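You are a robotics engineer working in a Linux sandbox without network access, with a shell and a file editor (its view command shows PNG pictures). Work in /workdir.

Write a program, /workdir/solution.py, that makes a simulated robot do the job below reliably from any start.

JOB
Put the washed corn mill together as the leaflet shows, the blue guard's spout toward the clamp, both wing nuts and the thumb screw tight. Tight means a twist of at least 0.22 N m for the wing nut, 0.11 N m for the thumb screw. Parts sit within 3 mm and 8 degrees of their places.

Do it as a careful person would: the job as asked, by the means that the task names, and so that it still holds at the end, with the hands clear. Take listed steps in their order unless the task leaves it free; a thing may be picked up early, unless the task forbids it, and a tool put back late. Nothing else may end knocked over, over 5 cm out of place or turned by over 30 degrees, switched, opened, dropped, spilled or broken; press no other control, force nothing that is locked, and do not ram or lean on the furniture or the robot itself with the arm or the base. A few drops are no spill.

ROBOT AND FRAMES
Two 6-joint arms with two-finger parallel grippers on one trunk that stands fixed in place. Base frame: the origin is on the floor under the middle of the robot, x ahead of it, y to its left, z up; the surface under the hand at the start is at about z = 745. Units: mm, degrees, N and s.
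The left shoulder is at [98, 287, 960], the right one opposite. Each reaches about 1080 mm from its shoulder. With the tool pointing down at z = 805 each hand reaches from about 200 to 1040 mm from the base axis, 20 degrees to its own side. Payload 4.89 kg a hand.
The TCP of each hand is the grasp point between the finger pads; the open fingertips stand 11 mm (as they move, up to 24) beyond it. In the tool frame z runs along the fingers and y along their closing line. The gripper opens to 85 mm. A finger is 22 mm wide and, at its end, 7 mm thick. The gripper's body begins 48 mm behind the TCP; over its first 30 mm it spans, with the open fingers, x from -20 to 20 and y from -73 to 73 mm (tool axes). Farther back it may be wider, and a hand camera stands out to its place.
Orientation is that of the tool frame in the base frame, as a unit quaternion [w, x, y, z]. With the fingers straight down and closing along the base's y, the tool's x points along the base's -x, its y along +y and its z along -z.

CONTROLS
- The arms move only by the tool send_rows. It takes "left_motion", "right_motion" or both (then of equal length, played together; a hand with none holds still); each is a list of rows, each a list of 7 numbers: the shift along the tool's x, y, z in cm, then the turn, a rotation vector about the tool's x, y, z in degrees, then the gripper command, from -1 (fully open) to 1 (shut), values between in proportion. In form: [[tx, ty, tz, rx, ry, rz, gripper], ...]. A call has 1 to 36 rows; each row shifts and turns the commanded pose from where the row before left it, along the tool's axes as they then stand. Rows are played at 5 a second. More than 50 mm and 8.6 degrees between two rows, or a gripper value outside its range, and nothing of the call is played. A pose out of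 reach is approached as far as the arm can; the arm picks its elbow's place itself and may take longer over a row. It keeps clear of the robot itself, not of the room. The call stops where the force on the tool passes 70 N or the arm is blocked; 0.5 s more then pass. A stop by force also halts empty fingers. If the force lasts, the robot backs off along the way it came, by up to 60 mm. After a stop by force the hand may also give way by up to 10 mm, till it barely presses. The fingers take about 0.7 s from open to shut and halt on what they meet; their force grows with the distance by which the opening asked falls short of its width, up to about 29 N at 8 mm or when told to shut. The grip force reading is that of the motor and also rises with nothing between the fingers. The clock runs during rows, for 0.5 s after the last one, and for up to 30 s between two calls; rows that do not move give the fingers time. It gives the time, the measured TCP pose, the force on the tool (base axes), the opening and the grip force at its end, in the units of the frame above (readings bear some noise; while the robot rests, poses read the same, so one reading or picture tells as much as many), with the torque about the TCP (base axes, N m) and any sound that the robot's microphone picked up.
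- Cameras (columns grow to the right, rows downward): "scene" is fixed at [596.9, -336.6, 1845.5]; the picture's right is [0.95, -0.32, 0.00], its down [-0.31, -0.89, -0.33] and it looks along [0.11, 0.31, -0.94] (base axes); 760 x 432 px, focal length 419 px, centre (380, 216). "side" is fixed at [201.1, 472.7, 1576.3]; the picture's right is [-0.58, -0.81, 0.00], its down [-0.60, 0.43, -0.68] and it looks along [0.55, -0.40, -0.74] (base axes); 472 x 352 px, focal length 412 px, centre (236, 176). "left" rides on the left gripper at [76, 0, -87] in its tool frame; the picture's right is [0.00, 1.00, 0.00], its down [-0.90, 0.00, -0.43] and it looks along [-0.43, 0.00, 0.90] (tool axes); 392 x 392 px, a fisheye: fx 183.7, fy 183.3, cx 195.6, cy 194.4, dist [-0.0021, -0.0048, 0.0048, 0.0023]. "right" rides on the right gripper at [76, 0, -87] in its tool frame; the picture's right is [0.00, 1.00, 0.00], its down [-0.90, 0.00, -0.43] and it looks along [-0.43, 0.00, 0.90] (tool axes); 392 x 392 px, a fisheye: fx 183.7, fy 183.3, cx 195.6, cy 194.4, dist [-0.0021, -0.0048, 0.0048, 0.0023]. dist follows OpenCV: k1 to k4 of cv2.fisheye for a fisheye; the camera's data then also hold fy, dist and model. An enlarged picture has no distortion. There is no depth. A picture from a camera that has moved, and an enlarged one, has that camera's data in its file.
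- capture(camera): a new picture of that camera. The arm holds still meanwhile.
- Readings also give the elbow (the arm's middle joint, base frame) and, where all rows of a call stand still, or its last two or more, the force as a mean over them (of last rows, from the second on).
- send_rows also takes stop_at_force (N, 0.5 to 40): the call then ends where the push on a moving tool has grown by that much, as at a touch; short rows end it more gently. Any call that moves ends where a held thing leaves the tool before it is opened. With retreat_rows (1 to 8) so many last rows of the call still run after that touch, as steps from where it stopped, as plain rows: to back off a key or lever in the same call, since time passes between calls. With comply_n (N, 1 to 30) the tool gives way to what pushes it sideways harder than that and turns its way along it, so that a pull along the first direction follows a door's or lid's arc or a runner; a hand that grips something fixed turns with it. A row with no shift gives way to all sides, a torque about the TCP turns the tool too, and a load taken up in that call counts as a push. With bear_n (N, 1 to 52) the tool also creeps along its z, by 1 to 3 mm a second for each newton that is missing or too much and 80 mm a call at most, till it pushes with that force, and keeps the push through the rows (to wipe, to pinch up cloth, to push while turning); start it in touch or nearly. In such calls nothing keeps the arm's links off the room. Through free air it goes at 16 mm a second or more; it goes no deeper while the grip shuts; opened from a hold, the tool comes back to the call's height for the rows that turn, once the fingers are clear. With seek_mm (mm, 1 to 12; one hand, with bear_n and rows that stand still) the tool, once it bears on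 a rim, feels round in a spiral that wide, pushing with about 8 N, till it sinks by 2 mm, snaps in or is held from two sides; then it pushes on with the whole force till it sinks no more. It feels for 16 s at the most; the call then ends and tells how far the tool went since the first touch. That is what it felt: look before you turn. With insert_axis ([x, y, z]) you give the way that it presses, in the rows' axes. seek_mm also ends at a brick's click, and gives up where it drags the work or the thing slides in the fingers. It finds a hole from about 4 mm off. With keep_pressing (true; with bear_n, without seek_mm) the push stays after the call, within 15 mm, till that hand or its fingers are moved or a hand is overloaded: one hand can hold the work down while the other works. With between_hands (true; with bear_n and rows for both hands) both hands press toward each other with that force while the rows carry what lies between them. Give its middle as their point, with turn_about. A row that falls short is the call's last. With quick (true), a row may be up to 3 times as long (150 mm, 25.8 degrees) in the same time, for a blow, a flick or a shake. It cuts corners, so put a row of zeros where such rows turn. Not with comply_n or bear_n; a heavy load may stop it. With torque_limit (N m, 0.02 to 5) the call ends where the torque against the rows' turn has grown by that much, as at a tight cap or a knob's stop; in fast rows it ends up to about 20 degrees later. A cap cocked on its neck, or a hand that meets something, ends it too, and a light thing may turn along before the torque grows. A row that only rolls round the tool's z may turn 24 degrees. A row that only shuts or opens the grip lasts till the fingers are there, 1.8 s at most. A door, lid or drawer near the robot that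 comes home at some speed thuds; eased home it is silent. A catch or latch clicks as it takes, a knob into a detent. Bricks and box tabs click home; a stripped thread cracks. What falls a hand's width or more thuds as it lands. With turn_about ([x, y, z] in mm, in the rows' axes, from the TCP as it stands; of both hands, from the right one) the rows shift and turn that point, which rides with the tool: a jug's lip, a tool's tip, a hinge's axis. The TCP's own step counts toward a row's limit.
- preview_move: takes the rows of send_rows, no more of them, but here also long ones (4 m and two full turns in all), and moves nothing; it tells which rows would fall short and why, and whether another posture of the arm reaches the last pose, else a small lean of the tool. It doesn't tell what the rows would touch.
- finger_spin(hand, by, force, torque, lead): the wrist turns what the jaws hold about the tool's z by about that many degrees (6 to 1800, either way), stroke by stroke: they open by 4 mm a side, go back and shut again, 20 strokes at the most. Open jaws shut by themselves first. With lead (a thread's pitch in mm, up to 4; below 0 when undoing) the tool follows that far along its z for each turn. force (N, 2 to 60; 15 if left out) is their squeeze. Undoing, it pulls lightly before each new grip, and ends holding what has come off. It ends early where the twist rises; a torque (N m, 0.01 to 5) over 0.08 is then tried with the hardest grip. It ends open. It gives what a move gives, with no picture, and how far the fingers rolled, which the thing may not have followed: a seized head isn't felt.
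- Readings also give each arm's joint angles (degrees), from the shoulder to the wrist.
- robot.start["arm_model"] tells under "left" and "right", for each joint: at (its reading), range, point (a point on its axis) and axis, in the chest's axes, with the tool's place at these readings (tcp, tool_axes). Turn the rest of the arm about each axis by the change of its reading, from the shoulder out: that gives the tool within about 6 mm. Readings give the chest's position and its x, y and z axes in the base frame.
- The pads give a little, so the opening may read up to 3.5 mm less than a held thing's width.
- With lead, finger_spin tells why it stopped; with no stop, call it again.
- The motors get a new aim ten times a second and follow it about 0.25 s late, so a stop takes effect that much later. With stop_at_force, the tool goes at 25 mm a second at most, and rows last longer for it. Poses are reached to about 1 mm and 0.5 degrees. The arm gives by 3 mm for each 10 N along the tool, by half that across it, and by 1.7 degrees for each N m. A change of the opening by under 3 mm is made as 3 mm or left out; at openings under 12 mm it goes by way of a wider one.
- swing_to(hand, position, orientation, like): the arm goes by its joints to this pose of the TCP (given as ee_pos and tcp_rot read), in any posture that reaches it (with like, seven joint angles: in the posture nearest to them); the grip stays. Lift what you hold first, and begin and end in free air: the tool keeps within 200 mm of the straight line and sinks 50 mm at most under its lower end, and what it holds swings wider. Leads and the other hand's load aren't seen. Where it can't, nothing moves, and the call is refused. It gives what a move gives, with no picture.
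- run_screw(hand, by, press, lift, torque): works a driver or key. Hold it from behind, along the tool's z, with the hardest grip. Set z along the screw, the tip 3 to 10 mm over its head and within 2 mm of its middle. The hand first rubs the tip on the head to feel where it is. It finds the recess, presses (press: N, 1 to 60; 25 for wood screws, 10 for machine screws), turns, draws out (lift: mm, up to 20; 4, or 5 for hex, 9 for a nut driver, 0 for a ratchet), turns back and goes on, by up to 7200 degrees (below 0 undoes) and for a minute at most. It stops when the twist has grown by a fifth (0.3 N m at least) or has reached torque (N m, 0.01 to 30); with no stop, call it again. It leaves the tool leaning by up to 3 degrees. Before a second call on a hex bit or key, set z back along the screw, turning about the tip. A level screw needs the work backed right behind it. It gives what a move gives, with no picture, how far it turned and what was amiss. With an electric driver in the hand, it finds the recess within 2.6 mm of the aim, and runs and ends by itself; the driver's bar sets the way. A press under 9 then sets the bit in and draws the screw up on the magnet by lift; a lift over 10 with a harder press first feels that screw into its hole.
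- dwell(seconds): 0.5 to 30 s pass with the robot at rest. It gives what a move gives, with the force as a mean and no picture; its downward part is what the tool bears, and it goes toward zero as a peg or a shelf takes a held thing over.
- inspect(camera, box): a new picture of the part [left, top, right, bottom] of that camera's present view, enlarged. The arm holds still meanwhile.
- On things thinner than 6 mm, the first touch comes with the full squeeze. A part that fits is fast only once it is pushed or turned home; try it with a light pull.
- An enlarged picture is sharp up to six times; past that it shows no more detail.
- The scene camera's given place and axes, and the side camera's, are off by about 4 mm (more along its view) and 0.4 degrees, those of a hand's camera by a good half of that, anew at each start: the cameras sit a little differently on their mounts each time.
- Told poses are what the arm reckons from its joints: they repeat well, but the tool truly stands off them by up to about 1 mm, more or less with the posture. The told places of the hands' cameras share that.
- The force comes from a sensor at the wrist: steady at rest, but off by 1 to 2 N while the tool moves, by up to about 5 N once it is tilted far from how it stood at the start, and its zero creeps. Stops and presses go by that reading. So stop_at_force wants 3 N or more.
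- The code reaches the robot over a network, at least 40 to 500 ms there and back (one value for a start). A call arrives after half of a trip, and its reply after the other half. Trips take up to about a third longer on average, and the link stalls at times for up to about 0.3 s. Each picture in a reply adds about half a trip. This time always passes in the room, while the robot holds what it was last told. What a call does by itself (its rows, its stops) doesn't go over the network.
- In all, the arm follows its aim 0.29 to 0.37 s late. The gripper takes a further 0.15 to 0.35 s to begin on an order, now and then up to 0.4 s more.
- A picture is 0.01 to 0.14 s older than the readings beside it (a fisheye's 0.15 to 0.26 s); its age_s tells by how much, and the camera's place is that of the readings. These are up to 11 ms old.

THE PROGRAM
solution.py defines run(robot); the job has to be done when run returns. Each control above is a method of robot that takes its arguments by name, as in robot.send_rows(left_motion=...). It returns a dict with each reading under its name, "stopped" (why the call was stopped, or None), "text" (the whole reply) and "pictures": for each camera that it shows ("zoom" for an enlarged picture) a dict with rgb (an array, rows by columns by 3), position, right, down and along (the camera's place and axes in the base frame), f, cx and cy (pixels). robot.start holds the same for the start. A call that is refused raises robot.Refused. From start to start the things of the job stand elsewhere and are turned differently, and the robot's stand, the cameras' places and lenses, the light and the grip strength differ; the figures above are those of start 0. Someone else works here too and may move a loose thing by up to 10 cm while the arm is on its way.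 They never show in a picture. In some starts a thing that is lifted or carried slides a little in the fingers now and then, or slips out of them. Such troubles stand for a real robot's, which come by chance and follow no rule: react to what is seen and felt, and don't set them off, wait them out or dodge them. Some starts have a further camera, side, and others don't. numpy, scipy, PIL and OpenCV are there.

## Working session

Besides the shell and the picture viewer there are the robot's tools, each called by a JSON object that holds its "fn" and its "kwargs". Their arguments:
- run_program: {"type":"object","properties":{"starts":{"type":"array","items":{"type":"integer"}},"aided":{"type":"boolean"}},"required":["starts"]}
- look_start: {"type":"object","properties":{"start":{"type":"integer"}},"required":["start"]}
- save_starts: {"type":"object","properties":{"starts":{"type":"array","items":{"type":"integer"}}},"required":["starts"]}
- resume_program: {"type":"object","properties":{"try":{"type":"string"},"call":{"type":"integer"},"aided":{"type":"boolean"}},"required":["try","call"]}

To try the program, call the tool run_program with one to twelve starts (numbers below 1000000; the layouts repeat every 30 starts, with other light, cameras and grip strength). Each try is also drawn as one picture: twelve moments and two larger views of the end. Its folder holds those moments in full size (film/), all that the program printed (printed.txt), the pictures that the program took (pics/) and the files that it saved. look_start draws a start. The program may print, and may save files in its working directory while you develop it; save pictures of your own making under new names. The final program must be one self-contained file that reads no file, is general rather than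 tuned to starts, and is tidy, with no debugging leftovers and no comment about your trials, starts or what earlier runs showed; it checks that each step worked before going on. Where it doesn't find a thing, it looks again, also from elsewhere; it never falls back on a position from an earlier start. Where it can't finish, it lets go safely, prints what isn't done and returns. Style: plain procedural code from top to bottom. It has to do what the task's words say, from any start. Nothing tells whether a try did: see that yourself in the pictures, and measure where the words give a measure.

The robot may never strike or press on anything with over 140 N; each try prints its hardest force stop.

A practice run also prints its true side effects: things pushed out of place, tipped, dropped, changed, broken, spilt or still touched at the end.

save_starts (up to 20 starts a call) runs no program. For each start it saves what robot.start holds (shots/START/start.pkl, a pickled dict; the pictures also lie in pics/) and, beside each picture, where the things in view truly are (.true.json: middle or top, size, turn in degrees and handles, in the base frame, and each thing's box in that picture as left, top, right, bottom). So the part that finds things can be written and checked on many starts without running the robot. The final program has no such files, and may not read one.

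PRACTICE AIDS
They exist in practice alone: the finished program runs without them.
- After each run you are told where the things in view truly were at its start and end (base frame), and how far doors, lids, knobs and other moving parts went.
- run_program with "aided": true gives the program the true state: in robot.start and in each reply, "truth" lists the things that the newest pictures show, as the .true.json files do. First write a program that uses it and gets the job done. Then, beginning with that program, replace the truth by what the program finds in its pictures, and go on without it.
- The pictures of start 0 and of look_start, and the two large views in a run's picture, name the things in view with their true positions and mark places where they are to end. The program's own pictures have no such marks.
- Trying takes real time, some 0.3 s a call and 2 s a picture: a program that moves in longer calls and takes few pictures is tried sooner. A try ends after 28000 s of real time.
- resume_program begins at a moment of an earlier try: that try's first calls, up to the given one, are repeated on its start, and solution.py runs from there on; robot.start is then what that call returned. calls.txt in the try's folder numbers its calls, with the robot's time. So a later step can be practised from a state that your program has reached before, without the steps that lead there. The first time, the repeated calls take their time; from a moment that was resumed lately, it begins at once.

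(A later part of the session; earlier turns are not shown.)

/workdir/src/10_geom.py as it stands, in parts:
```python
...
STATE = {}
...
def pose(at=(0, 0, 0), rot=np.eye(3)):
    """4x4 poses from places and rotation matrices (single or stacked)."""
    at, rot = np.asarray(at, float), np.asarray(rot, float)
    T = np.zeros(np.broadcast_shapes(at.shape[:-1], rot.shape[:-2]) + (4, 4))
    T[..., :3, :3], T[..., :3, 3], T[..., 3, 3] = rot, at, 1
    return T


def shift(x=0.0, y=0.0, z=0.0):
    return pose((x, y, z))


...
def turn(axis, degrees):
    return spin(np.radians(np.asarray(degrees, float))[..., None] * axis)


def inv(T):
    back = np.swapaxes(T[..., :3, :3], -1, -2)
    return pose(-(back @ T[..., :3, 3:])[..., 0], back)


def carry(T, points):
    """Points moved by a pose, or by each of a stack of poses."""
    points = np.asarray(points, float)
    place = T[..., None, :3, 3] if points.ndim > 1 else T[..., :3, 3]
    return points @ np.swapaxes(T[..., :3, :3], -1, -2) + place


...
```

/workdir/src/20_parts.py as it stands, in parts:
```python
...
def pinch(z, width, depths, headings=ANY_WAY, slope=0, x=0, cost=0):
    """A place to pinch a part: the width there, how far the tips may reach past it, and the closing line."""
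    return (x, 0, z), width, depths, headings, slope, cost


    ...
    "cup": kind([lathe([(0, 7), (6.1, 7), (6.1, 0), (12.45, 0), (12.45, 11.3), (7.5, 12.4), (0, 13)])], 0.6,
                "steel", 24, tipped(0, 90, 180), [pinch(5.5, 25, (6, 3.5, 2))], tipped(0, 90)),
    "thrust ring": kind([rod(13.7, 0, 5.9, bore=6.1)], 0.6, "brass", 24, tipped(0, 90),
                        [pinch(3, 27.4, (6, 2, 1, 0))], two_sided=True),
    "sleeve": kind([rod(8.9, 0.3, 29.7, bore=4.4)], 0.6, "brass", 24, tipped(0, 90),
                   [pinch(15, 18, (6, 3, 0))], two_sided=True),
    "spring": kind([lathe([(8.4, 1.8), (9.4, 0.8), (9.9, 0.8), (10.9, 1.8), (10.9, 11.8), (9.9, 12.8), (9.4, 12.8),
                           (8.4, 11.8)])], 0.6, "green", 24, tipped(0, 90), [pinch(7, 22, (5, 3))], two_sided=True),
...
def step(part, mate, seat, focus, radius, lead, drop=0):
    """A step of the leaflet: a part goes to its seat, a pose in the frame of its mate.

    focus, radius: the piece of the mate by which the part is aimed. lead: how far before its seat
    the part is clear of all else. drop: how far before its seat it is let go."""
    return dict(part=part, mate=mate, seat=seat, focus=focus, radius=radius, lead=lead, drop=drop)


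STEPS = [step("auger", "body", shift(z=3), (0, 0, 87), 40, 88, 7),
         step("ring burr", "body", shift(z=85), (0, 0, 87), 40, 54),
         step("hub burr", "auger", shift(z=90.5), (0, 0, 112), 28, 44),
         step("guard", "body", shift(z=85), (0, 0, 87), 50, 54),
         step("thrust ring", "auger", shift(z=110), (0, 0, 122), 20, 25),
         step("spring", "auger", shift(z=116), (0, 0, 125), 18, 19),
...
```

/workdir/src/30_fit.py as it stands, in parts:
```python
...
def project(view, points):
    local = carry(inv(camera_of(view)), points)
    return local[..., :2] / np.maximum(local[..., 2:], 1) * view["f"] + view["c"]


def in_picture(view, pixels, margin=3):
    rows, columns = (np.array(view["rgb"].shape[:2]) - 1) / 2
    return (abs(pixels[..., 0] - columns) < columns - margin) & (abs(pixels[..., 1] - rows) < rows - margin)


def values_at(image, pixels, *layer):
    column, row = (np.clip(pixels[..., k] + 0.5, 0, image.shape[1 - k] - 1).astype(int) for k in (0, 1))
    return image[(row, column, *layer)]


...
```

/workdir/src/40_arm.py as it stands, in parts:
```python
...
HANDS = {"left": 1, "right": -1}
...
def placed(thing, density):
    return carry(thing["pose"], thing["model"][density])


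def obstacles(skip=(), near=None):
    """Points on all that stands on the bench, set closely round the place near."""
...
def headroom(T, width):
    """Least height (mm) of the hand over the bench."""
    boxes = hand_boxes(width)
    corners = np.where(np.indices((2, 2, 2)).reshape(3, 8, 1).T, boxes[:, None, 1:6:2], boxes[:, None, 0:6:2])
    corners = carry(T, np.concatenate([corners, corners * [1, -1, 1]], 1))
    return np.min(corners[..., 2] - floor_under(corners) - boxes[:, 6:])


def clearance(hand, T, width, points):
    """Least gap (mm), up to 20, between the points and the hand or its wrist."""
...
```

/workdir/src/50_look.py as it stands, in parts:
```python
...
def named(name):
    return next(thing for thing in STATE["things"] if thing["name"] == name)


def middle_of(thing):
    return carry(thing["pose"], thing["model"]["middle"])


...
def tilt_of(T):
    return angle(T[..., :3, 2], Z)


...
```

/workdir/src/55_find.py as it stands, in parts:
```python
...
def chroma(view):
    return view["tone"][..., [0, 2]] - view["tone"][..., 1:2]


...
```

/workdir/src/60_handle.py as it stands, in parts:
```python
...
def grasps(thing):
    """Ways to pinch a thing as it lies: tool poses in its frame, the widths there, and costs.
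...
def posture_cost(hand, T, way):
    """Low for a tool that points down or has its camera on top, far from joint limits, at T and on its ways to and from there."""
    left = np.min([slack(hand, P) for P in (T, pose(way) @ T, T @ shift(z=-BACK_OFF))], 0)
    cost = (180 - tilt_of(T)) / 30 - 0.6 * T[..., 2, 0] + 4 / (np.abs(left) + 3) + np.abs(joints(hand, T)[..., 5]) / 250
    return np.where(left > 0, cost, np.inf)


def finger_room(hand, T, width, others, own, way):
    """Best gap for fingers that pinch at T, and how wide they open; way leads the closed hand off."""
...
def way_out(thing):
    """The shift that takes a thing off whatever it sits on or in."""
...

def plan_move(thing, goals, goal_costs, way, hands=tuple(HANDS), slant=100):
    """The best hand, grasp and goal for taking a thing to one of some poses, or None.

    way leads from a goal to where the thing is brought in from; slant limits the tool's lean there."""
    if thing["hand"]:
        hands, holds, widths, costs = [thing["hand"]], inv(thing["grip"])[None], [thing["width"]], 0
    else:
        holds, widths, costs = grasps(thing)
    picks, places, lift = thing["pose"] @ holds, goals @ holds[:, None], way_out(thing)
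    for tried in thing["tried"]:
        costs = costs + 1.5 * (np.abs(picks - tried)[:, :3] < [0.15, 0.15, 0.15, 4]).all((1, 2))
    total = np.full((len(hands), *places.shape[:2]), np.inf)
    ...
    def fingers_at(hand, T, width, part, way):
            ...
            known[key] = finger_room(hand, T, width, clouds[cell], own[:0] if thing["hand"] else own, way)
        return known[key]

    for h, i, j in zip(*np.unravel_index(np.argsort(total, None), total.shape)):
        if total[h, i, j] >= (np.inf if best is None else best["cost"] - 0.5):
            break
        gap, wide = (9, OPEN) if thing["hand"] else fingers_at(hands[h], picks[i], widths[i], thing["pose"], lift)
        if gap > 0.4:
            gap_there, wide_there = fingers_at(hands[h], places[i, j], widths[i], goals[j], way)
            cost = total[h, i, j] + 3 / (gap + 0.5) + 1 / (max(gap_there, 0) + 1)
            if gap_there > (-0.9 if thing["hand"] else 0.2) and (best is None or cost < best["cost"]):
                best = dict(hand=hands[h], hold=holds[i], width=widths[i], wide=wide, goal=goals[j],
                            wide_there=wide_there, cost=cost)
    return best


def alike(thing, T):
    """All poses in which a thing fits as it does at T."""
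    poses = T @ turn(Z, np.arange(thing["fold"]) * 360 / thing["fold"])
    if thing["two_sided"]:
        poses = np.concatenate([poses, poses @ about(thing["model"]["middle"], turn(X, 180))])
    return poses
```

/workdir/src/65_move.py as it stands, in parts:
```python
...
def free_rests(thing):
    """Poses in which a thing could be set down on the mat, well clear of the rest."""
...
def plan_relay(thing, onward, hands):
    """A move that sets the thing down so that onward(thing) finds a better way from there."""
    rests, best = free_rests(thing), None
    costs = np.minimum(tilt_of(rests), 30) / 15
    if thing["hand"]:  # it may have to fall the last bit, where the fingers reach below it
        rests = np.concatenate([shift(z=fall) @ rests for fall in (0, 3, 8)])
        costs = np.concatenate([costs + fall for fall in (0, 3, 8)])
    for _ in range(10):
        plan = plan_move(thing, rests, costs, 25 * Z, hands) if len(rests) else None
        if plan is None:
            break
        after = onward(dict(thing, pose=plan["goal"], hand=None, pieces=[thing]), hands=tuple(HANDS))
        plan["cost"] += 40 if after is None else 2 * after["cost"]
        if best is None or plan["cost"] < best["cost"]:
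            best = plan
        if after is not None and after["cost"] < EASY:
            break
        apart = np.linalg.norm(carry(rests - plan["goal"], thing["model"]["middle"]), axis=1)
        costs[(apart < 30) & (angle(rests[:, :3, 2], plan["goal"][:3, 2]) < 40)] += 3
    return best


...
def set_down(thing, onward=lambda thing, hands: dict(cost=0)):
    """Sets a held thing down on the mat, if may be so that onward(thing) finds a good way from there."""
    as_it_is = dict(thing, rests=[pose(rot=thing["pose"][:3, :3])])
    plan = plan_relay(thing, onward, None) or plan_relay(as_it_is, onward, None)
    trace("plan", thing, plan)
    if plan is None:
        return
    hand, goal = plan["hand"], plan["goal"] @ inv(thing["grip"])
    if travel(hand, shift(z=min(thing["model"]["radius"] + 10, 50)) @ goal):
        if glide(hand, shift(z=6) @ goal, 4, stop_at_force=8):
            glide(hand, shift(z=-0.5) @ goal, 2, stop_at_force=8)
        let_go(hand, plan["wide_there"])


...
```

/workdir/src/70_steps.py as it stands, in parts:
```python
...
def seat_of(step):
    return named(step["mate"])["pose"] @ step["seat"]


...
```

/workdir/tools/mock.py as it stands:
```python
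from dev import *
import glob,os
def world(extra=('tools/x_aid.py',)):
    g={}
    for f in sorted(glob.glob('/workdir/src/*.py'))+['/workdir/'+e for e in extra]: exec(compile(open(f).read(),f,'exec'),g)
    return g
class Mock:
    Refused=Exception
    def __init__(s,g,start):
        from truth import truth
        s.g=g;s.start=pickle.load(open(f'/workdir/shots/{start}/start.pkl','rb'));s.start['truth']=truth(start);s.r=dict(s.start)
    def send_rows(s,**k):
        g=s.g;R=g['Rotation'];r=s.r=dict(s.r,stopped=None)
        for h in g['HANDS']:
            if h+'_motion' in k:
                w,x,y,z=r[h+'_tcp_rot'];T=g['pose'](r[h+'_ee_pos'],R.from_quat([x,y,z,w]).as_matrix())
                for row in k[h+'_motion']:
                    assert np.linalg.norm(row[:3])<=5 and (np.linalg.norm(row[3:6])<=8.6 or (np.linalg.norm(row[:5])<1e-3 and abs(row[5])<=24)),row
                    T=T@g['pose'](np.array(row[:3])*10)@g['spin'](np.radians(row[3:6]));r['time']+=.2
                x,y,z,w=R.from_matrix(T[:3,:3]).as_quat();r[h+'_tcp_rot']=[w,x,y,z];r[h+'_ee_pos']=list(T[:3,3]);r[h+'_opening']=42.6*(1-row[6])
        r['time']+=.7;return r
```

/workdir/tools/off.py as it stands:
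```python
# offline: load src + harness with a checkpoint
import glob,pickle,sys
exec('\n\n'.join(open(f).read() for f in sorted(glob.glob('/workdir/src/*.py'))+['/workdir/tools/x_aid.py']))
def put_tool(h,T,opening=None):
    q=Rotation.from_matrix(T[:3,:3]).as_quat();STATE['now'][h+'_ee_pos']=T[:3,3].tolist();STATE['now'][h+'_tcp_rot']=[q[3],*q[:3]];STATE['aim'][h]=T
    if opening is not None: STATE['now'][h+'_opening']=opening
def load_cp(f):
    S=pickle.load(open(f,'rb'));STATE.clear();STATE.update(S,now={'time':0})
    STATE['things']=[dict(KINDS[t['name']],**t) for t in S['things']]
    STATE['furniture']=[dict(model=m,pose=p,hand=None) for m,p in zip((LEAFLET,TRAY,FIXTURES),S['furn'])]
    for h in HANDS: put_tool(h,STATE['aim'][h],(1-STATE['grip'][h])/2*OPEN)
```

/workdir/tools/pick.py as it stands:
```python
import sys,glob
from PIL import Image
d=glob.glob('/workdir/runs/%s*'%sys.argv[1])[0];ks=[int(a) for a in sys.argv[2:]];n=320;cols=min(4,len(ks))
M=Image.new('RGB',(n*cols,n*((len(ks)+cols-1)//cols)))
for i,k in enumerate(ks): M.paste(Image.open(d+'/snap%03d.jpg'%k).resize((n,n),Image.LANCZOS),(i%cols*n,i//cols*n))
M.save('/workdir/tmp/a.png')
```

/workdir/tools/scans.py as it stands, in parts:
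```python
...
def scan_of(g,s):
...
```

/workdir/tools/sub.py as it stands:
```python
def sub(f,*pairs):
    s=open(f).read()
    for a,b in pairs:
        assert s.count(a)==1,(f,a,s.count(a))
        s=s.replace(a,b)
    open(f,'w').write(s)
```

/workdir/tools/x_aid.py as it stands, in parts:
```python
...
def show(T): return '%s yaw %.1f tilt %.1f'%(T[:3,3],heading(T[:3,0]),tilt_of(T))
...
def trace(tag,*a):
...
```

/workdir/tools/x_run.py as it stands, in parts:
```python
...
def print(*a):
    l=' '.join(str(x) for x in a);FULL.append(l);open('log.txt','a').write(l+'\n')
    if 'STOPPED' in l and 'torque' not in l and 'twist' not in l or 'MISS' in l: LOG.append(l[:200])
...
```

```bash
cd /workdir; cat > tools/lg.sh <<'EOF'
#!/bin/bash
# lg.sh RUN from to
sed -n "/CHECKPOINT $2/,/CHECKPOINT ${3:-zz}/p" /workdir/runs/$1*/log.txt | sed 's/  */ /g; s/\[ /[/g; s/ \]/]/g; s/the commanded pose is now the measured one//' | cut -c1-210
EOF
chmod +x tools/lg.sh; grep "^body" runs/035_start2/log.txt runs/035_start4/log.txt; tools/lg.sh 035_start2 00 01 | grep -v "shut off\|held"; tools/lg.sh 035_start2 03 04;  tools/lg.sh 035_start2 06 | head -8; tools/lg.sh 035_start4 04 | head -8
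```

```text
runs/035_start2/log.txt:body 99/0 | hoppe 99/91 | yoke 99/0 | auger 99/91 | guard 99/0 | hub b 99/0 | ring  99/0 | thumb 99/104 | wing  99/0 | wing  99/0 | cup 99/177 | thrus 99/177 | sleev 99/0 | sleev 99/0 | sprin 99/0 | washe 99/0 | washe 99/0
runs/035_start4/log.txt:body 99/0 | hoppe 99/91 | yoke 99/0 | auger 99/90 | guard 99/0 | hub b 99/0 | ring  99/0 | thumb 99/103 | wing  99/0 | wing  99/0 | cup 99/0 | thrus 99/65 | sleev 99/0 | sleev 99/91 | sprin 99/0 | washe 99/0 | washe 99/0
CHECKPOINT 00 call 122 t 249.6
 257.0 locate auger [737.95 -143.69 768.49] yaw -17.1 tilt 90.1 moved [-0.54 0.31 1.06] [3. 11.2 0.] share 0.61 2 snap 5
 257.0 plan auger right pick [707.32 -243.05 783.06] yaw -107.1 tilt 164.9 place [759.98 -45.61 867.24] yaw -29.5 tilt 105.0 wide 26 35 cost 8.3
 266.6 centre auger moved [-0.3 0.11 0.01] [0. 0. 0.] share 0.59 1 snap 7
 282.5 centre body moved [-0.83 1.12 -0.23] [0. 0. 0.2] share 0.73 1 snap 9
 298.1 probe 0 height 19.5 [758.5, -45.0, 880.5] F [7.0, 2.0, 1.1] M [-0.06, 0.66, -0.88] open 12.0 | 
 309.2 probe 1 height 57.9 [756.6, -43.8, 918.7] F [7.5, 0.7, 2.0] M [-0.11, 0.63, -0.92] open 12.0 | 
 319.0 probe 2 height 58.1 [759.6, -43.9, 919.0] F [5.7, 2.0, 1.2] M [0.02, 0.78, -0.81] open 12.0 | 
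 328.8 probe 3 height 57.9 [756.5, -43.5, 918.7] F [7.6, 1.1, 1.3] M [-0.14, 0.64, -0.95] open 12.0 | 
 338.5 probe 4 height 59.1 [760.1, -45.1, 920.1] F [7.2, 2.6, 0.0] M [0.06, 0.68, -0.8] open 12.0 | 
 354.6 probe 5 height 19.7 [758.5, -44.8, 880.6] F [6.9, 3.0, 0.0] M [0.05, 0.65, -0.84] open 12.0 | 
 365.2 probe 6 height 58.6 [759.0, -43.6, 919.5] F [7.4, 1.8, 1.9] M [0.0, 0.7, -0.86] open 12.0 | 
 374.7 probe 7 height 60.3 [754.1, -41.5, 921.2] F [8.0, 3.3, 3.0] M [0.09, 0.72, -0.87] open 12.0 | 
 384.2 probe 8 height 60.4 [762.4, -46.6, 921.3] F [7.4, 2.4, 2.9] M [0.01, 0.63, -0.83] open 12.0 | 
 385.9 plan auger right pick [762.2 -47.1 952.1] yaw -30.8 tilt 105.1 place [722.79 52.09 783.99] yaw -150.2 tilt 164.8 wide 85 35 cost 4.0
 409.3 locate body [772.84 -52.86 753.5] yaw 150.1 tilt 0.0 moved [-0.02 -0.04 0.22] [0. 0. -0.1] share 0.66 2 snap 10
 418.1 locate auger [808.14 113.71 768.53] yaw -58.8 tilt 90.3 moved [-5.25 7.99 -0.9] [-39.3 -23.6 1.1] share 0.65 2 snap 12
 418.1 plan auger right pick [716.33 57.39 781.24] yaw -148.4 tilt 149.7 place [779.35 -64.38 871.14] yaw 119.4 tilt 120.0 wide 35 35 cost 6.8
 424.5 centre auger moved [-0.12 0.25 0.03] [0. 0. 0.] share 0.62 1 snap 14
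 438.0 centre body moved [-0.37 -0.22 -0.] [0. 0. -1.5] share 0.19 1 snap 16
 440.9 centre body moved [0.25 0.18 0.] [0. 0. 1.8] share 0.24 1 snap 17
 442.7 plan auger right pick [779.2 -63. 963.7] yaw 118.1 tilt 120.0 place [755.93 -209.94 780.63] yaw 178.9 tilt 149.9 wide 85 35 cost 4.7
 464.2 locate body [782.77 -52.58 751.14] yaw 147.3 tilt 0.0 moved [8.72 -1.69 -2.36] [0. 0. -2.7] share 0.13 2 snap 18
 478.6 locate body [783.43 -55.94 752.99] yaw -165.5 tilt 0.0 moved [0.07 -0.24 -1.36] [0. 0. 0.2] share 0.65 2 snap 20
 485.0 locate auger [864.33 -208.18 767.43] yaw -90.4 tilt 90.3 moved [0.18 0.95 -1.52] [-1.3 0. 0.1] share 0.63 2 snap 22
 485.0 plan auger right pick [751.19 -208.12 780.64] yaw -180.0 tilt 134.7 place [789.6 -67.35 876.21] yaw 118.5 tilt 135.0 wide 35 35 cost 6.8
 491.1 centre auger moved [0.3 -0.2 0.44] [0. 0. 0.] share 0.61 1 snap 24
 503.6 slid [-1.83 0.68 1.65] [5.84 -0.57 -6.76] 0.61 True
 503.6 slid [-1.12 -0.86 3.61] [-0.02 0.22 -0.01] 0.58 True
 506.3 slid [0.14 0.75 -2.76] [0.01 -0.54 0.01] 0.61 True
 508.9 centre body moved [0.04 -0.9 -0.07] [0. 0. 0.4] share 0.67 1 snap 29
 524.2 probe 0 height 8.9 [788.0, -65.3, 881.8] F [-1.1, -2.2, -2.6] M [0.18, -0.1, -0.14] open 16.8 | 
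 532.1 mill [-0.7 -0.41 0.] [0. 0. 0.] 1156 0.67
 532.1 check auger off [-0.7 0.1 0.35] yaw -7.1 tilt 0.0 share 0.61 2 snap 30
 532.1 FITTED 0 auger
CHECKPOINT 01 call 259 t 534.9
CHECKPOINT 03 call 316 t 634.3
 640.8 option tilt 0 length 884 share 0.63
 640.8 option tilt 180 length 891 share 0.62
 640.8 locate guard [861.59 76.53 754.13] yaw -140.8 tilt 0.0 moved [-0.59 1.09 -0.03] [0. 0. 9.3] share 0.63 2 snap 46
 640.8 plan guard left pick [861.59 76.53 776.5] yaw -170.8 tilt 180.0 place [783.8 -55.77 860.65] yaw 164.4 tilt 180.0 wide 74 83 cost 1.3
 646.5 centre guard moved [0.06 -0.2 0.] [0. 0. 0.] share 0.65 1 snap 48
 652.2 shut off [0.11 0.29 -0.4] want 60.7 [861.5, 76.6, 776.9] F [0.1, -0.4, -0.1] M [0.05, 0.02, 0.01] open 62.3 | 
 652.2 held [0.25 -0.09 -0.] [-0.1 -0.01 0.7] shown [0.36 -0.11 -0.68] [-0.13 0.18 0.6] 0.78
 657.5 centre body moved [-0.09 -0.41 0.] [0. 0. 0.] share 0.40 1 snap 50
 670.0 probe 0 height 0.9 [784.3, -56.1, 862.0] F [-0.7, -0.3, 0.0] M [0.02, -0.1, 0.03] open 62.3 | 
 678.2 mill [-0.64 -0.12 0.] [0. 0. -0.1] 1557 0.54
 678.2 check guard off [-0.91 0.31 0.91] yaw -22.9 tilt 0.0 share 0.67 2 snap 51
 695.7 option tilt 0 length 769 share 0.65
 695.7 option tilt 180 length 769 share 0.62
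 695.7 locate guard [784.26 -56.17 838.6] yaw 171.3 tilt 0.0 moved [0.15 -0.29 -0.6] [0. 0. -0.2] share 0.65 2 snap 53
 695.7 plan guard right pick [784.26 -56.17 860.97] yaw 171.3 tilt 180.0 place [783.14 -55.85 860.65] yaw -165.6 tilt 180.0 wide 83 74 cost 1.5
 702.6 centre guard moved [0.37 0.26 0.08] [0. 0. 0.] share 0.61 1 snap 55
 708.3 shut off [0.54 0.02 -0.15] want 60.7 [784.1, -55.8, 861.2] F [-0.1, 0.2, 0.6] M [-0.01, 0.02, 0.01] open 62.3 | 
 708.3 held [0.53 -0.34 0.] [-1.33 0. 3.39] shown [0.66 -0.19 -1.17] [0.93 0.16 0.2] 0.63
 712.6 centre body moved [0.19 0.07 0.03] [0. 0. 0.2] share 0.45 1 snap 57
 724.8 probe 0 height 0.5 [784.0, -56.5, 861.3] F [-1.5, 0.7, 6.3] M [0.3, 0.11, 0.02] open 62.3 | 
 733.5 mill [-0.01 -0.01 0.] [0. 0. 0.1] 1411 0.50
 733.5 check guard off [-0.55 0.98 0.46] yaw -10.2 tilt 0.0 share 0.63 2 snap 58
 742.8 option tilt 0 length 895 share 0.70
 742.8 option tilt 180 length 882 share 0.67
 742.8 locate guard [783.93 -56.95 839.31] yaw -172.9 tilt 0.0 moved [-0.06 0.35 0.57] [0. 0. 2.8] share 0.70 2 snap 60
 742.8 plan guard right pick [783.93 -56.95 861.68] yaw -172.9 tilt 180.0 place [783.16 -55.96 860.65] yaw -165.5 tilt 180.0 wide 74 74 cost 1.6
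 747.9 centre guard moved [-0.29 0.21 -0.06] [0. 0. 0.] share 0.72 1 snap 62
 753.4 shut off [-0.13 -0.29 0.32] want 60.7 [783.8, -57.0, 861.3] F [-0.6, 0.0, 0.8] M [0.0, -0.07, 0.01] open 61.6 | 
 753.4 held [-0.08 -0.56 -0.] [0.39 0.03 2.3] shown [0.38 -0.83 -0.74] [0.01 -0.22 4.2] 0.72
 757.3 centre body moved [0.32 0.3 0.07] [0. 0. 0.1] share 0.42 1 snap 64
 769.4 probe 0 height 0.8 [783.9, -55.3, 861.2] F [-1.3, -1.1, 6.7] M [0.04, 0.03, 0.0] open 61.6 | 
 778.5 mill [-0.09 0.12 0.] [0. 0. 0.] 1431 0.50
 778.5 check guard off [-0.95 -0.44 1.06] yaw -1.6 tilt 0.0 share 0.65 2 snap 65
 778.5 FITTED 3 guard
CHECKPOINT 04 call 396 t 782.9
CHECKPOINT 06 call 454 t 874.8
 881.7 locate cup [1004.57 -393.61 757.88] yaw 4.7 tilt 178.6 moved [-0.8 -0.29 -0.24] [0.2 -2.1 -3.2] share 0.67 2 snap 81
 881.7 plan cup None
 888.4 locate cup [1005.15 -393.4 757.46] yaw -6.1 tilt 178.0 moved [0.5 0.19 -0.42] [-0.6 0.7 -10.3] share 0.77 2 snap 83
 888.4 plan cup None
 894.9 locate cup [1004.65 -393.43 758.18] yaw -19.0 tilt 177.9 moved [-0.51 0.01 0.72] [-0.1 0.2 -12.8] share 0.74 2 snap 85
 894.9 plan cup None
 901.9 locate cup [1005.24 -393.52 757.46] yaw -14.1 tilt 177.9 moved [0.6 -0.1 -0.72] [0. -0.1 0.7] share 0.76 2 snap 87
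CHECKPOINT 04 call 262 t 531.4
 545.3 locate thrust ring [692.21 340.97 759.64] yaw 178.8 tilt 86.8 moved [0.72 2.62 -1.98] [-21.9 -9.9 -0.6] share 0.60 2 snap 40
 545.3 plan thrust ring None
 556.3 locate thrust ring [692.91 340.48 757.5] yaw 175.8 tilt 93.6 moved [0.9 -0.57 -2.49] [-6.9 -3.1 -3.9] share 0.41 2 snap 42
 556.3 plan thrust ring None
 566.0 locate thrust ring [691.35 343.19 757.53] yaw 174.6 tilt 109.0 moved [-1.5 2.27 -2.49] [-14.2 19.3 -3.3] share 0.62 2 snap 44
 566.0 plan thrust ring left pick [694.07 368.05 769.44] yaw -93.3 tilt 116.0 place [760.78 -6.09 886.58] yaw 154.5 tilt 135.0 wide 49 49 cost 8.8
 576.6 centre thrust ring moved [-1.51 0.72 -0.2] [0. 0. 0.] share 0.26 1 snap 46
```

```bash
cd /workdir; ./py tools/pick.py 035_start2 8 9 15 16 18 46 47 65
```

```text
(no output)
```

View /workdir/tmp/a.png

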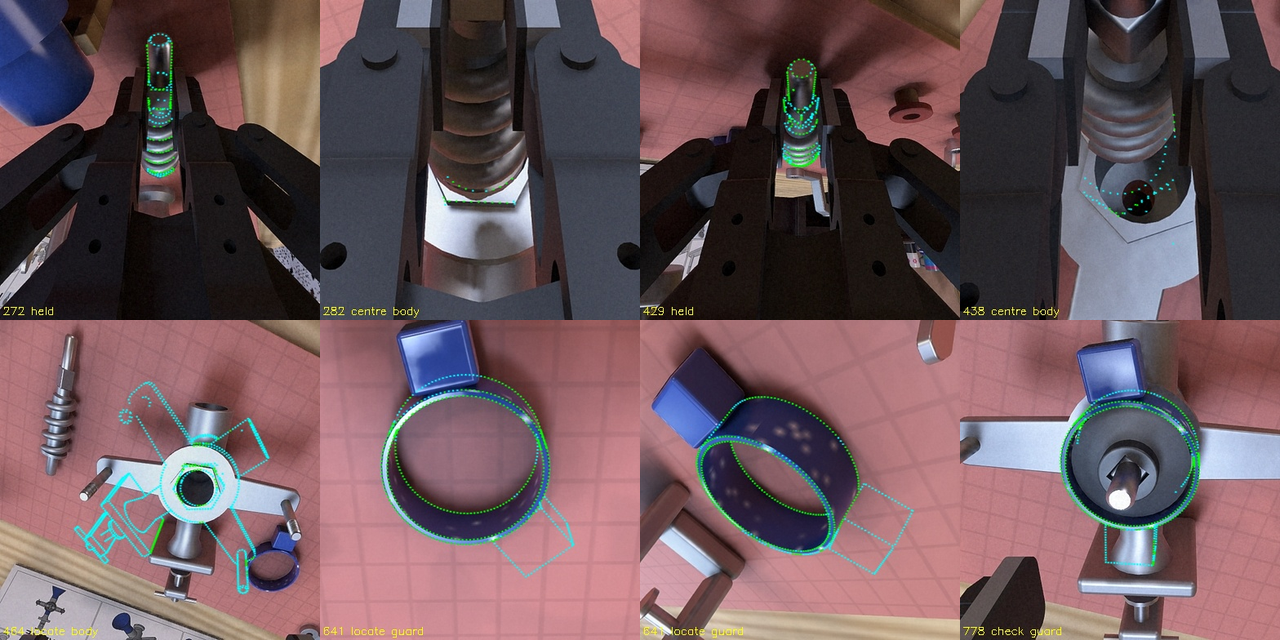

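```bash
cd /workdir; cat tmp/f2.py; cat tools/scans.py; cat > tmp/t1.py <<'EOF'
exec(open('tools/off.py').read())
load_cp('runs/035_start2/cp_06.pkl')
t=named('cup');step=STEPS[6]
t['pose']=pose([1005,-393.5,757.6])@turn(X,178)
print(carry(inv(STATE['bench']),middle_of(t)),middle_of(t),placed(t,'hull')[:,2].min())
H,W,C=grasps(t);P=t['pose']@H
for h in HANDS:
    c=posture_cost(h,P,way_out(t));ok=np.isfinite(c);print(h,len(c),ok.sum(),way_out(t))
    pts=obstacles([t],middle_of(t))
    for i in np.flatnonzero(ok)[np.argsort(c[ok])][:600:30]:
        print('  ',show(P[i]),W[i],'%.1f'%c[i],'head %.1f'%headroom(P[i],W[i]),'clear %.1f'%clearance(h,P[i],W[i],pts),finger_room(h,P[i],W[i],pts,placed(t,'hull'),way_out(t)))
R=free_rests(t);print(len(R),tilt_of(R))
EOF
./py tmp/t1.py
```

```text
from scans import *
g=world(); globals().update(g)
verbose=[a for a in sys.argv[1:] if not a.isdigit()];log=[];tr=g['trace']
def trace2(tag,*a):
    if tag=='merit': log.append((a[2]+a[3],carry(a[1],a[0]['model']['middle'])))
    tr(tag,*a)
g['trace']=trace2
for s in [int(a) for a in sys.argv[1:] if a.isdigit()] or HAVE:
    d=scan_of(g,s);V=d['views'];t0=time.time();m=[]
    for t in STATE['things']:
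        STATE['loud']=t['name'] in verbose;log.clear();find(t,V)
        tru=[u['centre'] for u in d['truth'] if NAMES.get(u['name'])==t['name']] or [middle_of(t)]
        ok=[min(np.linalg.norm(p-c) for c in tru)<t['model']['radius'] for _,p in log]
        m.append('%s %.0f:%.0f'%(t['name'][:3],*[100*max([v for (v,_),o in zip(log,ok) if o==w]+[0]) for w in (True,False)]))
    print(s,'%.0fs'%(time.time()-t0),end=' ');against_truth();print('     ',' '.join(m),flush=True)
    pickle.dump([(t['name'],t['pose']) for t in STATE['things']],open(f'tmp/found{s}.pkl','wb'))
from mock import *
def scan_of(g,s):
    S=g['STATE'];f=sorted(glob.glob(f'/workdir/runs/*_start{s}/scanned.pkl'))
    if f: d=pickle.load(open(f[-1],'rb'))
    else:
        d=pickle.load(open(sorted(glob.glob(f'/workdir/runs/*_start{s}/scan.pkl'))[-1],'rb'));B,L=pickle.load(open('/workdir/tmp/furn.pkl','rb'))[s];d.update(bench=B,leaflet=L)
    r=Mock(g,s);d['truth']=d['truth'] or r.start['truth'];r.start['truth']=d['truth'];g['begin'](g['Counted'](r));S['mount'].update(d['mount']);g['furnish'](d['bench'],d['leaflet'],0)
    for v in d['views']: v['tone']=cv2.GaussianBlur(np.log(v['rgb'].astype(np.float32)+25),(0,0),0.8);v['distances']=g['edge_distances'](v['tone'])
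    S['mat colour']={h:g['mat_colour']([v for v in d['views'] if v['camera']==h]) for h in g['HANDS']}
    d['views']=g['without_known'](d['views'],None)
    return d
HAVE=sorted({int(f.split('start')[1].split('/')[0]) for f in glob.glob('/workdir/runs/*/scan*.pkl')})
def crop(g,t,T,v,half=100,scale=2,reach=.6):
    im=draw(g,t['model'],T,v,scale=scale,reach=reach);c=(g['project'](v,g['carry'](T,t['model']['middle']))*scale).astype(int);c=np.clip(c,half,int(392*scale)-half);return im[c[1]-half:c[1]+half,c[0]-half:c[0]+half]
[ 188.56 -304.42   -2.67] [1005.   -393.73  751.12] 744.6329040194273
left 1224 0 [ 0.  0. 30.]
right 1224 414 [ 0.  0. 30.]
   [ 999.36 -392.96  773.15] yaw -179.5 tilt 164.9 25 0.8 head 1.9 clear 20.0 (11.0, np.int64(47))
   [1001.01 -396.95  773.29] yaw -134.6 tilt 166.3 25 1.0 head 2.3 clear 19.8 (11.0, np.int64(47))
   [1002.18 -397.84  773.32] yaw 60.3 tilt 166.7 25 1.3 head 2.5 clear 20.0 (11.0, np.int64(47))
   [ 995.56 -398.48  771.17] yaw 31.0 tilt 151.0 25 1.4 head -0.3 clear 19.8 (-1, np.int64(25))
   [ 994.47 -395.85  771.07] yaw -163.9 tilt 150.5 25 1.5 head -0.5 clear 20.0 (-1, np.int64(25))
   [ 999.77 -402.04  772.78] yaw 61.0 tilt 136.7 25 1.6 head 2.8 clear 20.0 (11.0, np.int64(47))
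   [1002.54 -391.61  770.96] yaw -29.0 tilt 149.0 25 1.7 head -0.5 clear 20.0 (-1, np.int64(25))
   [1002.58 -388.72  774.33] yaw 120.6 tilt 148.3 25 1.8 head 3.2 clear 6.1 (np.float64(6.084692378970416), np.int64(47))
   [ 992.84 -396.51  764.8 ] yaw -163.1 tilt 135.5 25 2.1 head -5.3 clear -10.7 (-1, np.int64(25))
   [ 995.56 -409.66  763.57] yaw 61.6 tilt 121.7 25 2.2 head -3.4 clear -18.2 (-1, np.int64(25))
   [ 988.65 -402.75  763.33] yaw 32.9 tilt 121.0 25 2.3 head -3.7 clear -13.9 (-1, np.int64(25))
   [ 998.7  -382.36  764.31] yaw 121.0 tilt 133.3 25 2.4 head -10.6 clear -12.3 (-1, np.int64(25))
   [ 994.68 -387.21  766.85] yaw 153.1 tilt 119.0 25 2.7 head -39.2 clear -54.0 (-1, np.int64(25))
   [ 999.04 -382.85  766.7 ] yaw 121.8 tilt 118.3 25 3.0 head -40.7 clear -18.2 (-1, np.int64(25))
72 [ 0.  0.  0.  0.  0.  0.  0.  0.  0.  0.  0.  0. 90. 90. 90. 90. 90. 90. 90. 90. 90. 90. 90. 90.  0.  0.  0.  0.  0.  0.  0.  0.  0.  0.  0.  0. 90. 90. 90. 90. 90. 90. 90. 90. 90. 90. 90. 90.  0.
  0.  0.  0.  0.  0.  0.  0.  0.  0.  0.  0. 90. 90. 90. 90. 90. 90. 90. 90. 90. 90. 90. 90.]
```

```bash
cd /workdir; cat > tmp/s.py <<'EOF'
from sub import sub
sub('src/60_handle.py',
('''hands=tuple(HANDS), slant=100):''','''hands=tuple(HANDS), slant=100, fall=0):'''),
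('''slant limits the tool's lean there."""''','''slant limits the tool's lean there;
    fall is how far above the goal it may be let go, where the fingers reach below it."""'''),
('''            gap_there, wide_there = fingers_at(hands[h], places[i, j], widths[i], goals[j], way)
            cost = total[h, i, j] + 3 / (gap + 0.5) + 1 / (max(gap_there, 0) + 1)
''','''            above = shift(z=np.clip(0.6 - headroom(places[i, j], widths[i]), 0, fall))
            gap_there, wide_there = fingers_at(hands[h], above @ places[i, j], widths[i], above @ goals[j], way)
            cost = total[h, i, j] + 3 / (gap + 0.5) + 1 / (max(gap_there, 0) + 1) + above[2, 3]
'''),
('''                            wide_there=wide_there, cost=cost)''','''                            above=above, wide_there=wide_there, cost=cost)'''))
sub('src/65_move.py',
('''    if thing["hand"]:  # it may have to fall the last bit, where the fingers reach below it
        rests = np.concatenate([shift(z=fall) @ rests for fall in (0, 3, 8)])
        costs = np.concatenate([costs + fall for fall in (0, 3, 8)])
''',''),
('''25 * Z, hands) if len''','''25 * Z, hands, fall=8) if len'''),
('''plan["hand"], plan["goal"] @ inv(thing["grip"])
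    if travel''','''plan["hand"], plan["above"] @ plan["goal"] @ inv(thing["grip"])
    if travel'''))
sub('src/20_parts.py',('[pinch(5.5, 25, (6, 3.5, 2))]','[pinch(5.5, 25, (6, 3.5, 2)), pinch(3, 25, (2,), cost=1)]'))
EOF
./py tmp/s.py; cat > tmp/t1.py <<'EOF'
exec(open('tools/off.py').read())
load_cp('runs/035_start2/cp_06.pkl')
t=named('cup');step=STEPS[6]
t['pose']=pose([1005,-393.5,757.6])@turn(X,178)
def onward(part,hands):
    way = (step["lead"] - step["drop"] + 12) * seat_of(step)[:3, 2]
    return plan_move(part, alike(part, seat_of(step) @ shift(z=step["drop"])), 0, way, hands)
for k in range(3):
    t0=time.time();p=onward(t,tuple(HANDS));trace('plan',t,p);print(time.time()-t0)
    if p: break
    t0=time.time();p=plan_relay(t,onward,tuple(HANDS));trace('plan',t,p);print(time.time()-t0,show(p['goal']),p['above'][2,3])
    t['pose']=p['goal']
EOF
./py tmp/t1.py; ./py tmp/f2.py 4 "thrust ring" sleeve | cut -c1-200
```

```text
   0.0 plan    cup None
0.01727294921875
   0.0 plan    cup right pick [1001.01 -407.95  770.53] yaw 75.5 tilt 136.9 place [ 797.89 -223.53  781.11] yaw 135.5 tilt 133.1 wide 47 47 cost 22.6
25.029377698898315 [ 810.64 -226.28  766.22] yaw 60.0 tilt 90.0 2.0938884167473817
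   0.0 plan    cup right pick [ 823.11 -233.48  781.64] yaw 150.0 tilt 150.0 place [768.03 -58.3  900.19] yaw -172.5 tilt 120.0 wide 47 47 cost 5.9
0.15459060668945312
   0.0 merit   thrust ring [693.8  338.31 757.99] yaw -0.7 tilt 79.9 score 0.57 share 0.52 aloft -10.7
   0.0 merit   thrust ring [693.78 335.33 760.85] yaw 176.0 tilt 90.6 score 0.56 share 0.47 aloft -7.6
   0.0 merit   thrust ring [694.03 342.34 758.7 ] yaw 2.4 tilt 66.7 score 0.61 share 0.57 aloft -9.4
   0.0 merit   thrust ring [690.83 339.43 759.31] yaw 177.5 tilt 96.6 score 0.50 share 0.51 aloft -9.3
   0.0 merit   thrust ring [693.11 340.15 758.43] yaw -3.3 tilt 88.4 score 0.59 share 0.53 aloft -10.0
   0.0 merit   thrust ring [690.75 340.25 758.17] yaw -3.3 tilt 88.6 score 0.59 share 0.53 aloft -10.3
   0.0 merit   thrust ring [691.52 341.3  761.78] yaw 178.2 tilt 65.2 score 0.62 share 0.60 aloft -6.6
   0.0 merit   thrust ring [693.55 333.54 760.01] yaw 174.5 tilt 99.5 score 0.56 share 0.50 aloft -8.7
   0.0 merit   sleeve [924.03 348.62 759.43] yaw 15.7 tilt 0.0 score 0.62 share 0.74 aloft -10.0
   0.0 merit   sleeve [691.81 338.32 754.49] yaw -86.3 tilt 83.9 score 0.45 share 0.68 aloft -10.6
   0.0 merit   sleeve [692.48 338.36 754.51] yaw 87.5 tilt 91.3 score 0.51 share 0.74 aloft -9.4
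   0.0 merit   sleeve [924.04 348.63 759.42] yaw 23.2 tilt 0.0 score 0.64 share 0.74 aloft -10.0
   0.0 merit   sleeve [692.47 338.26 755.01] yaw 90.2 tilt 91.7 score 0.46 share 0.73 aloft -9.0
   0.0 merit   sleeve [691.81 338.32 754.49] yaw -86.3 tilt 83.9 score 0.45 share 0.68 aloft -10.6
   0.0 merit   sleeve [692.48 338.36 754.51] yaw 87.5 tilt 91.3 score 0.51 share 0.74 aloft -9.4
   0.0 merit   sleeve [692.47 338.26 755.01] yaw 90.2 tilt 91.7 score 0.46 share 0.73 aloft -9.0
   0.0 merit   sleeve [ 957.09 -371.56  765.38] yaw -1.0 tilt 92.5 score 0.26 share 0.37 aloft 1.1
   0.0 merit   sleeve [692.45 338.46 754.07] yaw -90.7 tilt 88.4 score 0.47 share 0.72 aloft -9.9
   0.0 merit   sleeve [ 950.16 -308.41  764.77] yaw -3.8 tilt 95.8 score 0.22 share 0.24 aloft -0.3
4 171s body 1/0 | hoppe 1/91 | yoke 2/0 | auger 4/89 | guard 1/0 | hub b 2/0 | ring  2/0 | thumb 99/103 | wing  1/0 | wing  1/0 | cup 2/0 | thrus 99/65 | sleev 1/0 | sleev 2/91 | sprin 3/0 | washe 2/0
      bod 116:24 hop 130:0 yok 115:37 aug 88:0 gua 129:0 hub 144:0 rin 124:0 thu 123:51 win 104:56 win 104:56 cup 133:0 thr 0:122 sle 138:0 sle 126:63 spr 113:0 was 143:83 was 135:83
```

```bash
cd /workdir; cat > tmp/s.py <<'EOF'
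s=open('src/20_parts.py').read()
a=s.index('    "thrust ring": kind');b=s.index('    "sleeve": kind');c=s.index('    "spring": kind')
s=s[:a]+s[b:c]+s[a:b]+s[c:]
open('src/20_parts.py','w').write(s)
EOF
./py tmp/s.py; uptime; nproc; ./py -m cProfile -o tmp/prof tmp/f2.py 4 "thrust ring" | cut -c1-200; ./py -c "
import pstats;pstats.Stats('tmp/prof').sort_stats('tottime').print_stats(14)" | tail -22 | cut -c1-150
```

```text
 05:09:58 up  6:21,  0 users,  load average: 0.69, 0.53, 0.55
2
   0.0 merit   thrust ring [ 944.25 -306.18  767.85] yaw -93.9 tilt 105.3 score 0.45 share 0.54 aloft -0.8
   0.0 merit   thrust ring [ 943.96 -300.13  769.13] yaw -94.7 tilt 105.3 score 0.46 share 0.55 aloft 0.4
   0.0 merit   thrust ring [ 944.21 -299.95  768.66] yaw 85.7 tilt 74.2 score 0.47 share 0.57 aloft -0.0
   0.0 merit   thrust ring [ 950.92 -370.67  765.44] yaw 91.7 tilt 72.6 score 0.35 share 0.59 aloft -3.2
   0.0 merit   thrust ring [ 944.14 -305.88  768.15] yaw 90.2 tilt 74.8 score 0.42 share 0.54 aloft -0.5
   0.0 merit   thrust ring [ 950.92 -370.66  765.43] yaw -88.3 tilt 107.4 score 0.36 share 0.60 aloft -3.2
   0.0 merit   thrust ring [ 943.33 -290.61  766.74] yaw 89.6 tilt 81.6 score 0.36 share 0.42 aloft -2.0
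4 181s body 1/0 | hoppe 1/91 | yoke 2/0 | auger 4/89 | guard 1/0 | hub b 2/0 | ring  2/0 | thumb 99/103 | wing  1/0 | wing  1/0 | cup 2/0 | sleev 1/89 | sleev 1/0 | thrus 99/74 | sprin 3/0 | washe 2/0
      bod 116:24 hop 130:0 yok 115:37 aug 88:0 gua 129:0 hub 144:0 rin 124:0 thu 123:51 win 104:56 win 104:56 cup 133:0 sle 145:0 sle 138:0 thr 0:104 spr 113:0 was 143:83 was 135:83
         27137448 function calls (27122216 primitive calls) in 183.828 seconds

   Ordered by: internal time
   List reduced from 2418 to 14 due to restriction <14>

   ncalls  tottime  percall  cumtime  percall filename:lineno(function)
   848400   42.444    0.000   43.598    0.000 /workdir/src/10_geom.py:48(carry)
   328708   35.068    0.000   61.863    0.000 /workdir/src/30_fit.py:28(project)
   154529   21.099    0.000   28.076    0.000 /workdir/src/30_fit.py:38(values_at)
    11866   15.021    0.001   31.472    0.003 /workdir/src/30_fit.py:43(unhidden)
      308   13.123    0.043  149.348    0.485 /workdir/src/55_find.py:64(sweep)
   443767   10.458    0.000   10.458    0.000 {method 'reduce' of 'numpy.ufunc' objects}
    76925    5.698    0.000   90.842    0.001 /workdir/src/30_fit.py:161(closeness)
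    11866    5.309    0.000    5.309    0.000 {method 'at' of 'numpy.ufunc' objects}
   165873    4.128    0.000    5.409    0.000 /workdir/src/30_fit.py:33(in_picture)
   463587    2.789    0.000    6.977    0.000 /workdir/src/30_fit.py:39(<genexpr>)
   476553    2.244    0.000    2.244    0.000 {method 'astype' of 'numpy.ndarray' objects}
   608654    1.870    0.000    4.131    0.000 /workdir/src/10_geom.py:20(pose)
   428466    1.401    0.000    4.453    0.000 /workdir/src/10_geom.py:43(inv)
```

```bash
cd /workdir; cat > tmp/t2.py <<'EOF'
from scans import *
from PIL import Image
g=world(); globals().update(g)
s=int(sys.argv[1]);p=np.array([float(a) for a in sys.argv[2:5]])
d=scan_of(g,s);V=[v for v in d['views'] if in_picture(v,project(v,p),0)];print(len(V),STATE['mat colour'])
pal=np.array([(200,120,120),(150,100,40),(200,200,200),(0,0,255),(255,220,0),(0,200,0),(255,0,0),(0,0,0)],np.uint8)
ims=[np.vstack([v['rgb'],pal[v['colours']]]) for v in V[:4]]
for v in V: print(v['camera'],project(v,p),values_at(chroma(v),project(v,p+[9,0,3]))-STATE['mat colour'][v['camera']])
Image.fromarray(np.hstack(ims)).save('tmp/a.png')
EOF
./py tmp/t2.py 4 882 -471 757
```

```text
4 {'left': array([0.34, 0.03], dtype=float32), 'right': array([0.34, 0.01], dtype=float32)}
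right [190.9  377.47] [-0.16 -0.66]
right [181.84 381.07] [-0.33 -0.04]
right [175.82 199.05] [-0.35 -0.01]
right [169.72 200.42] [-0.16 -0.72]
```

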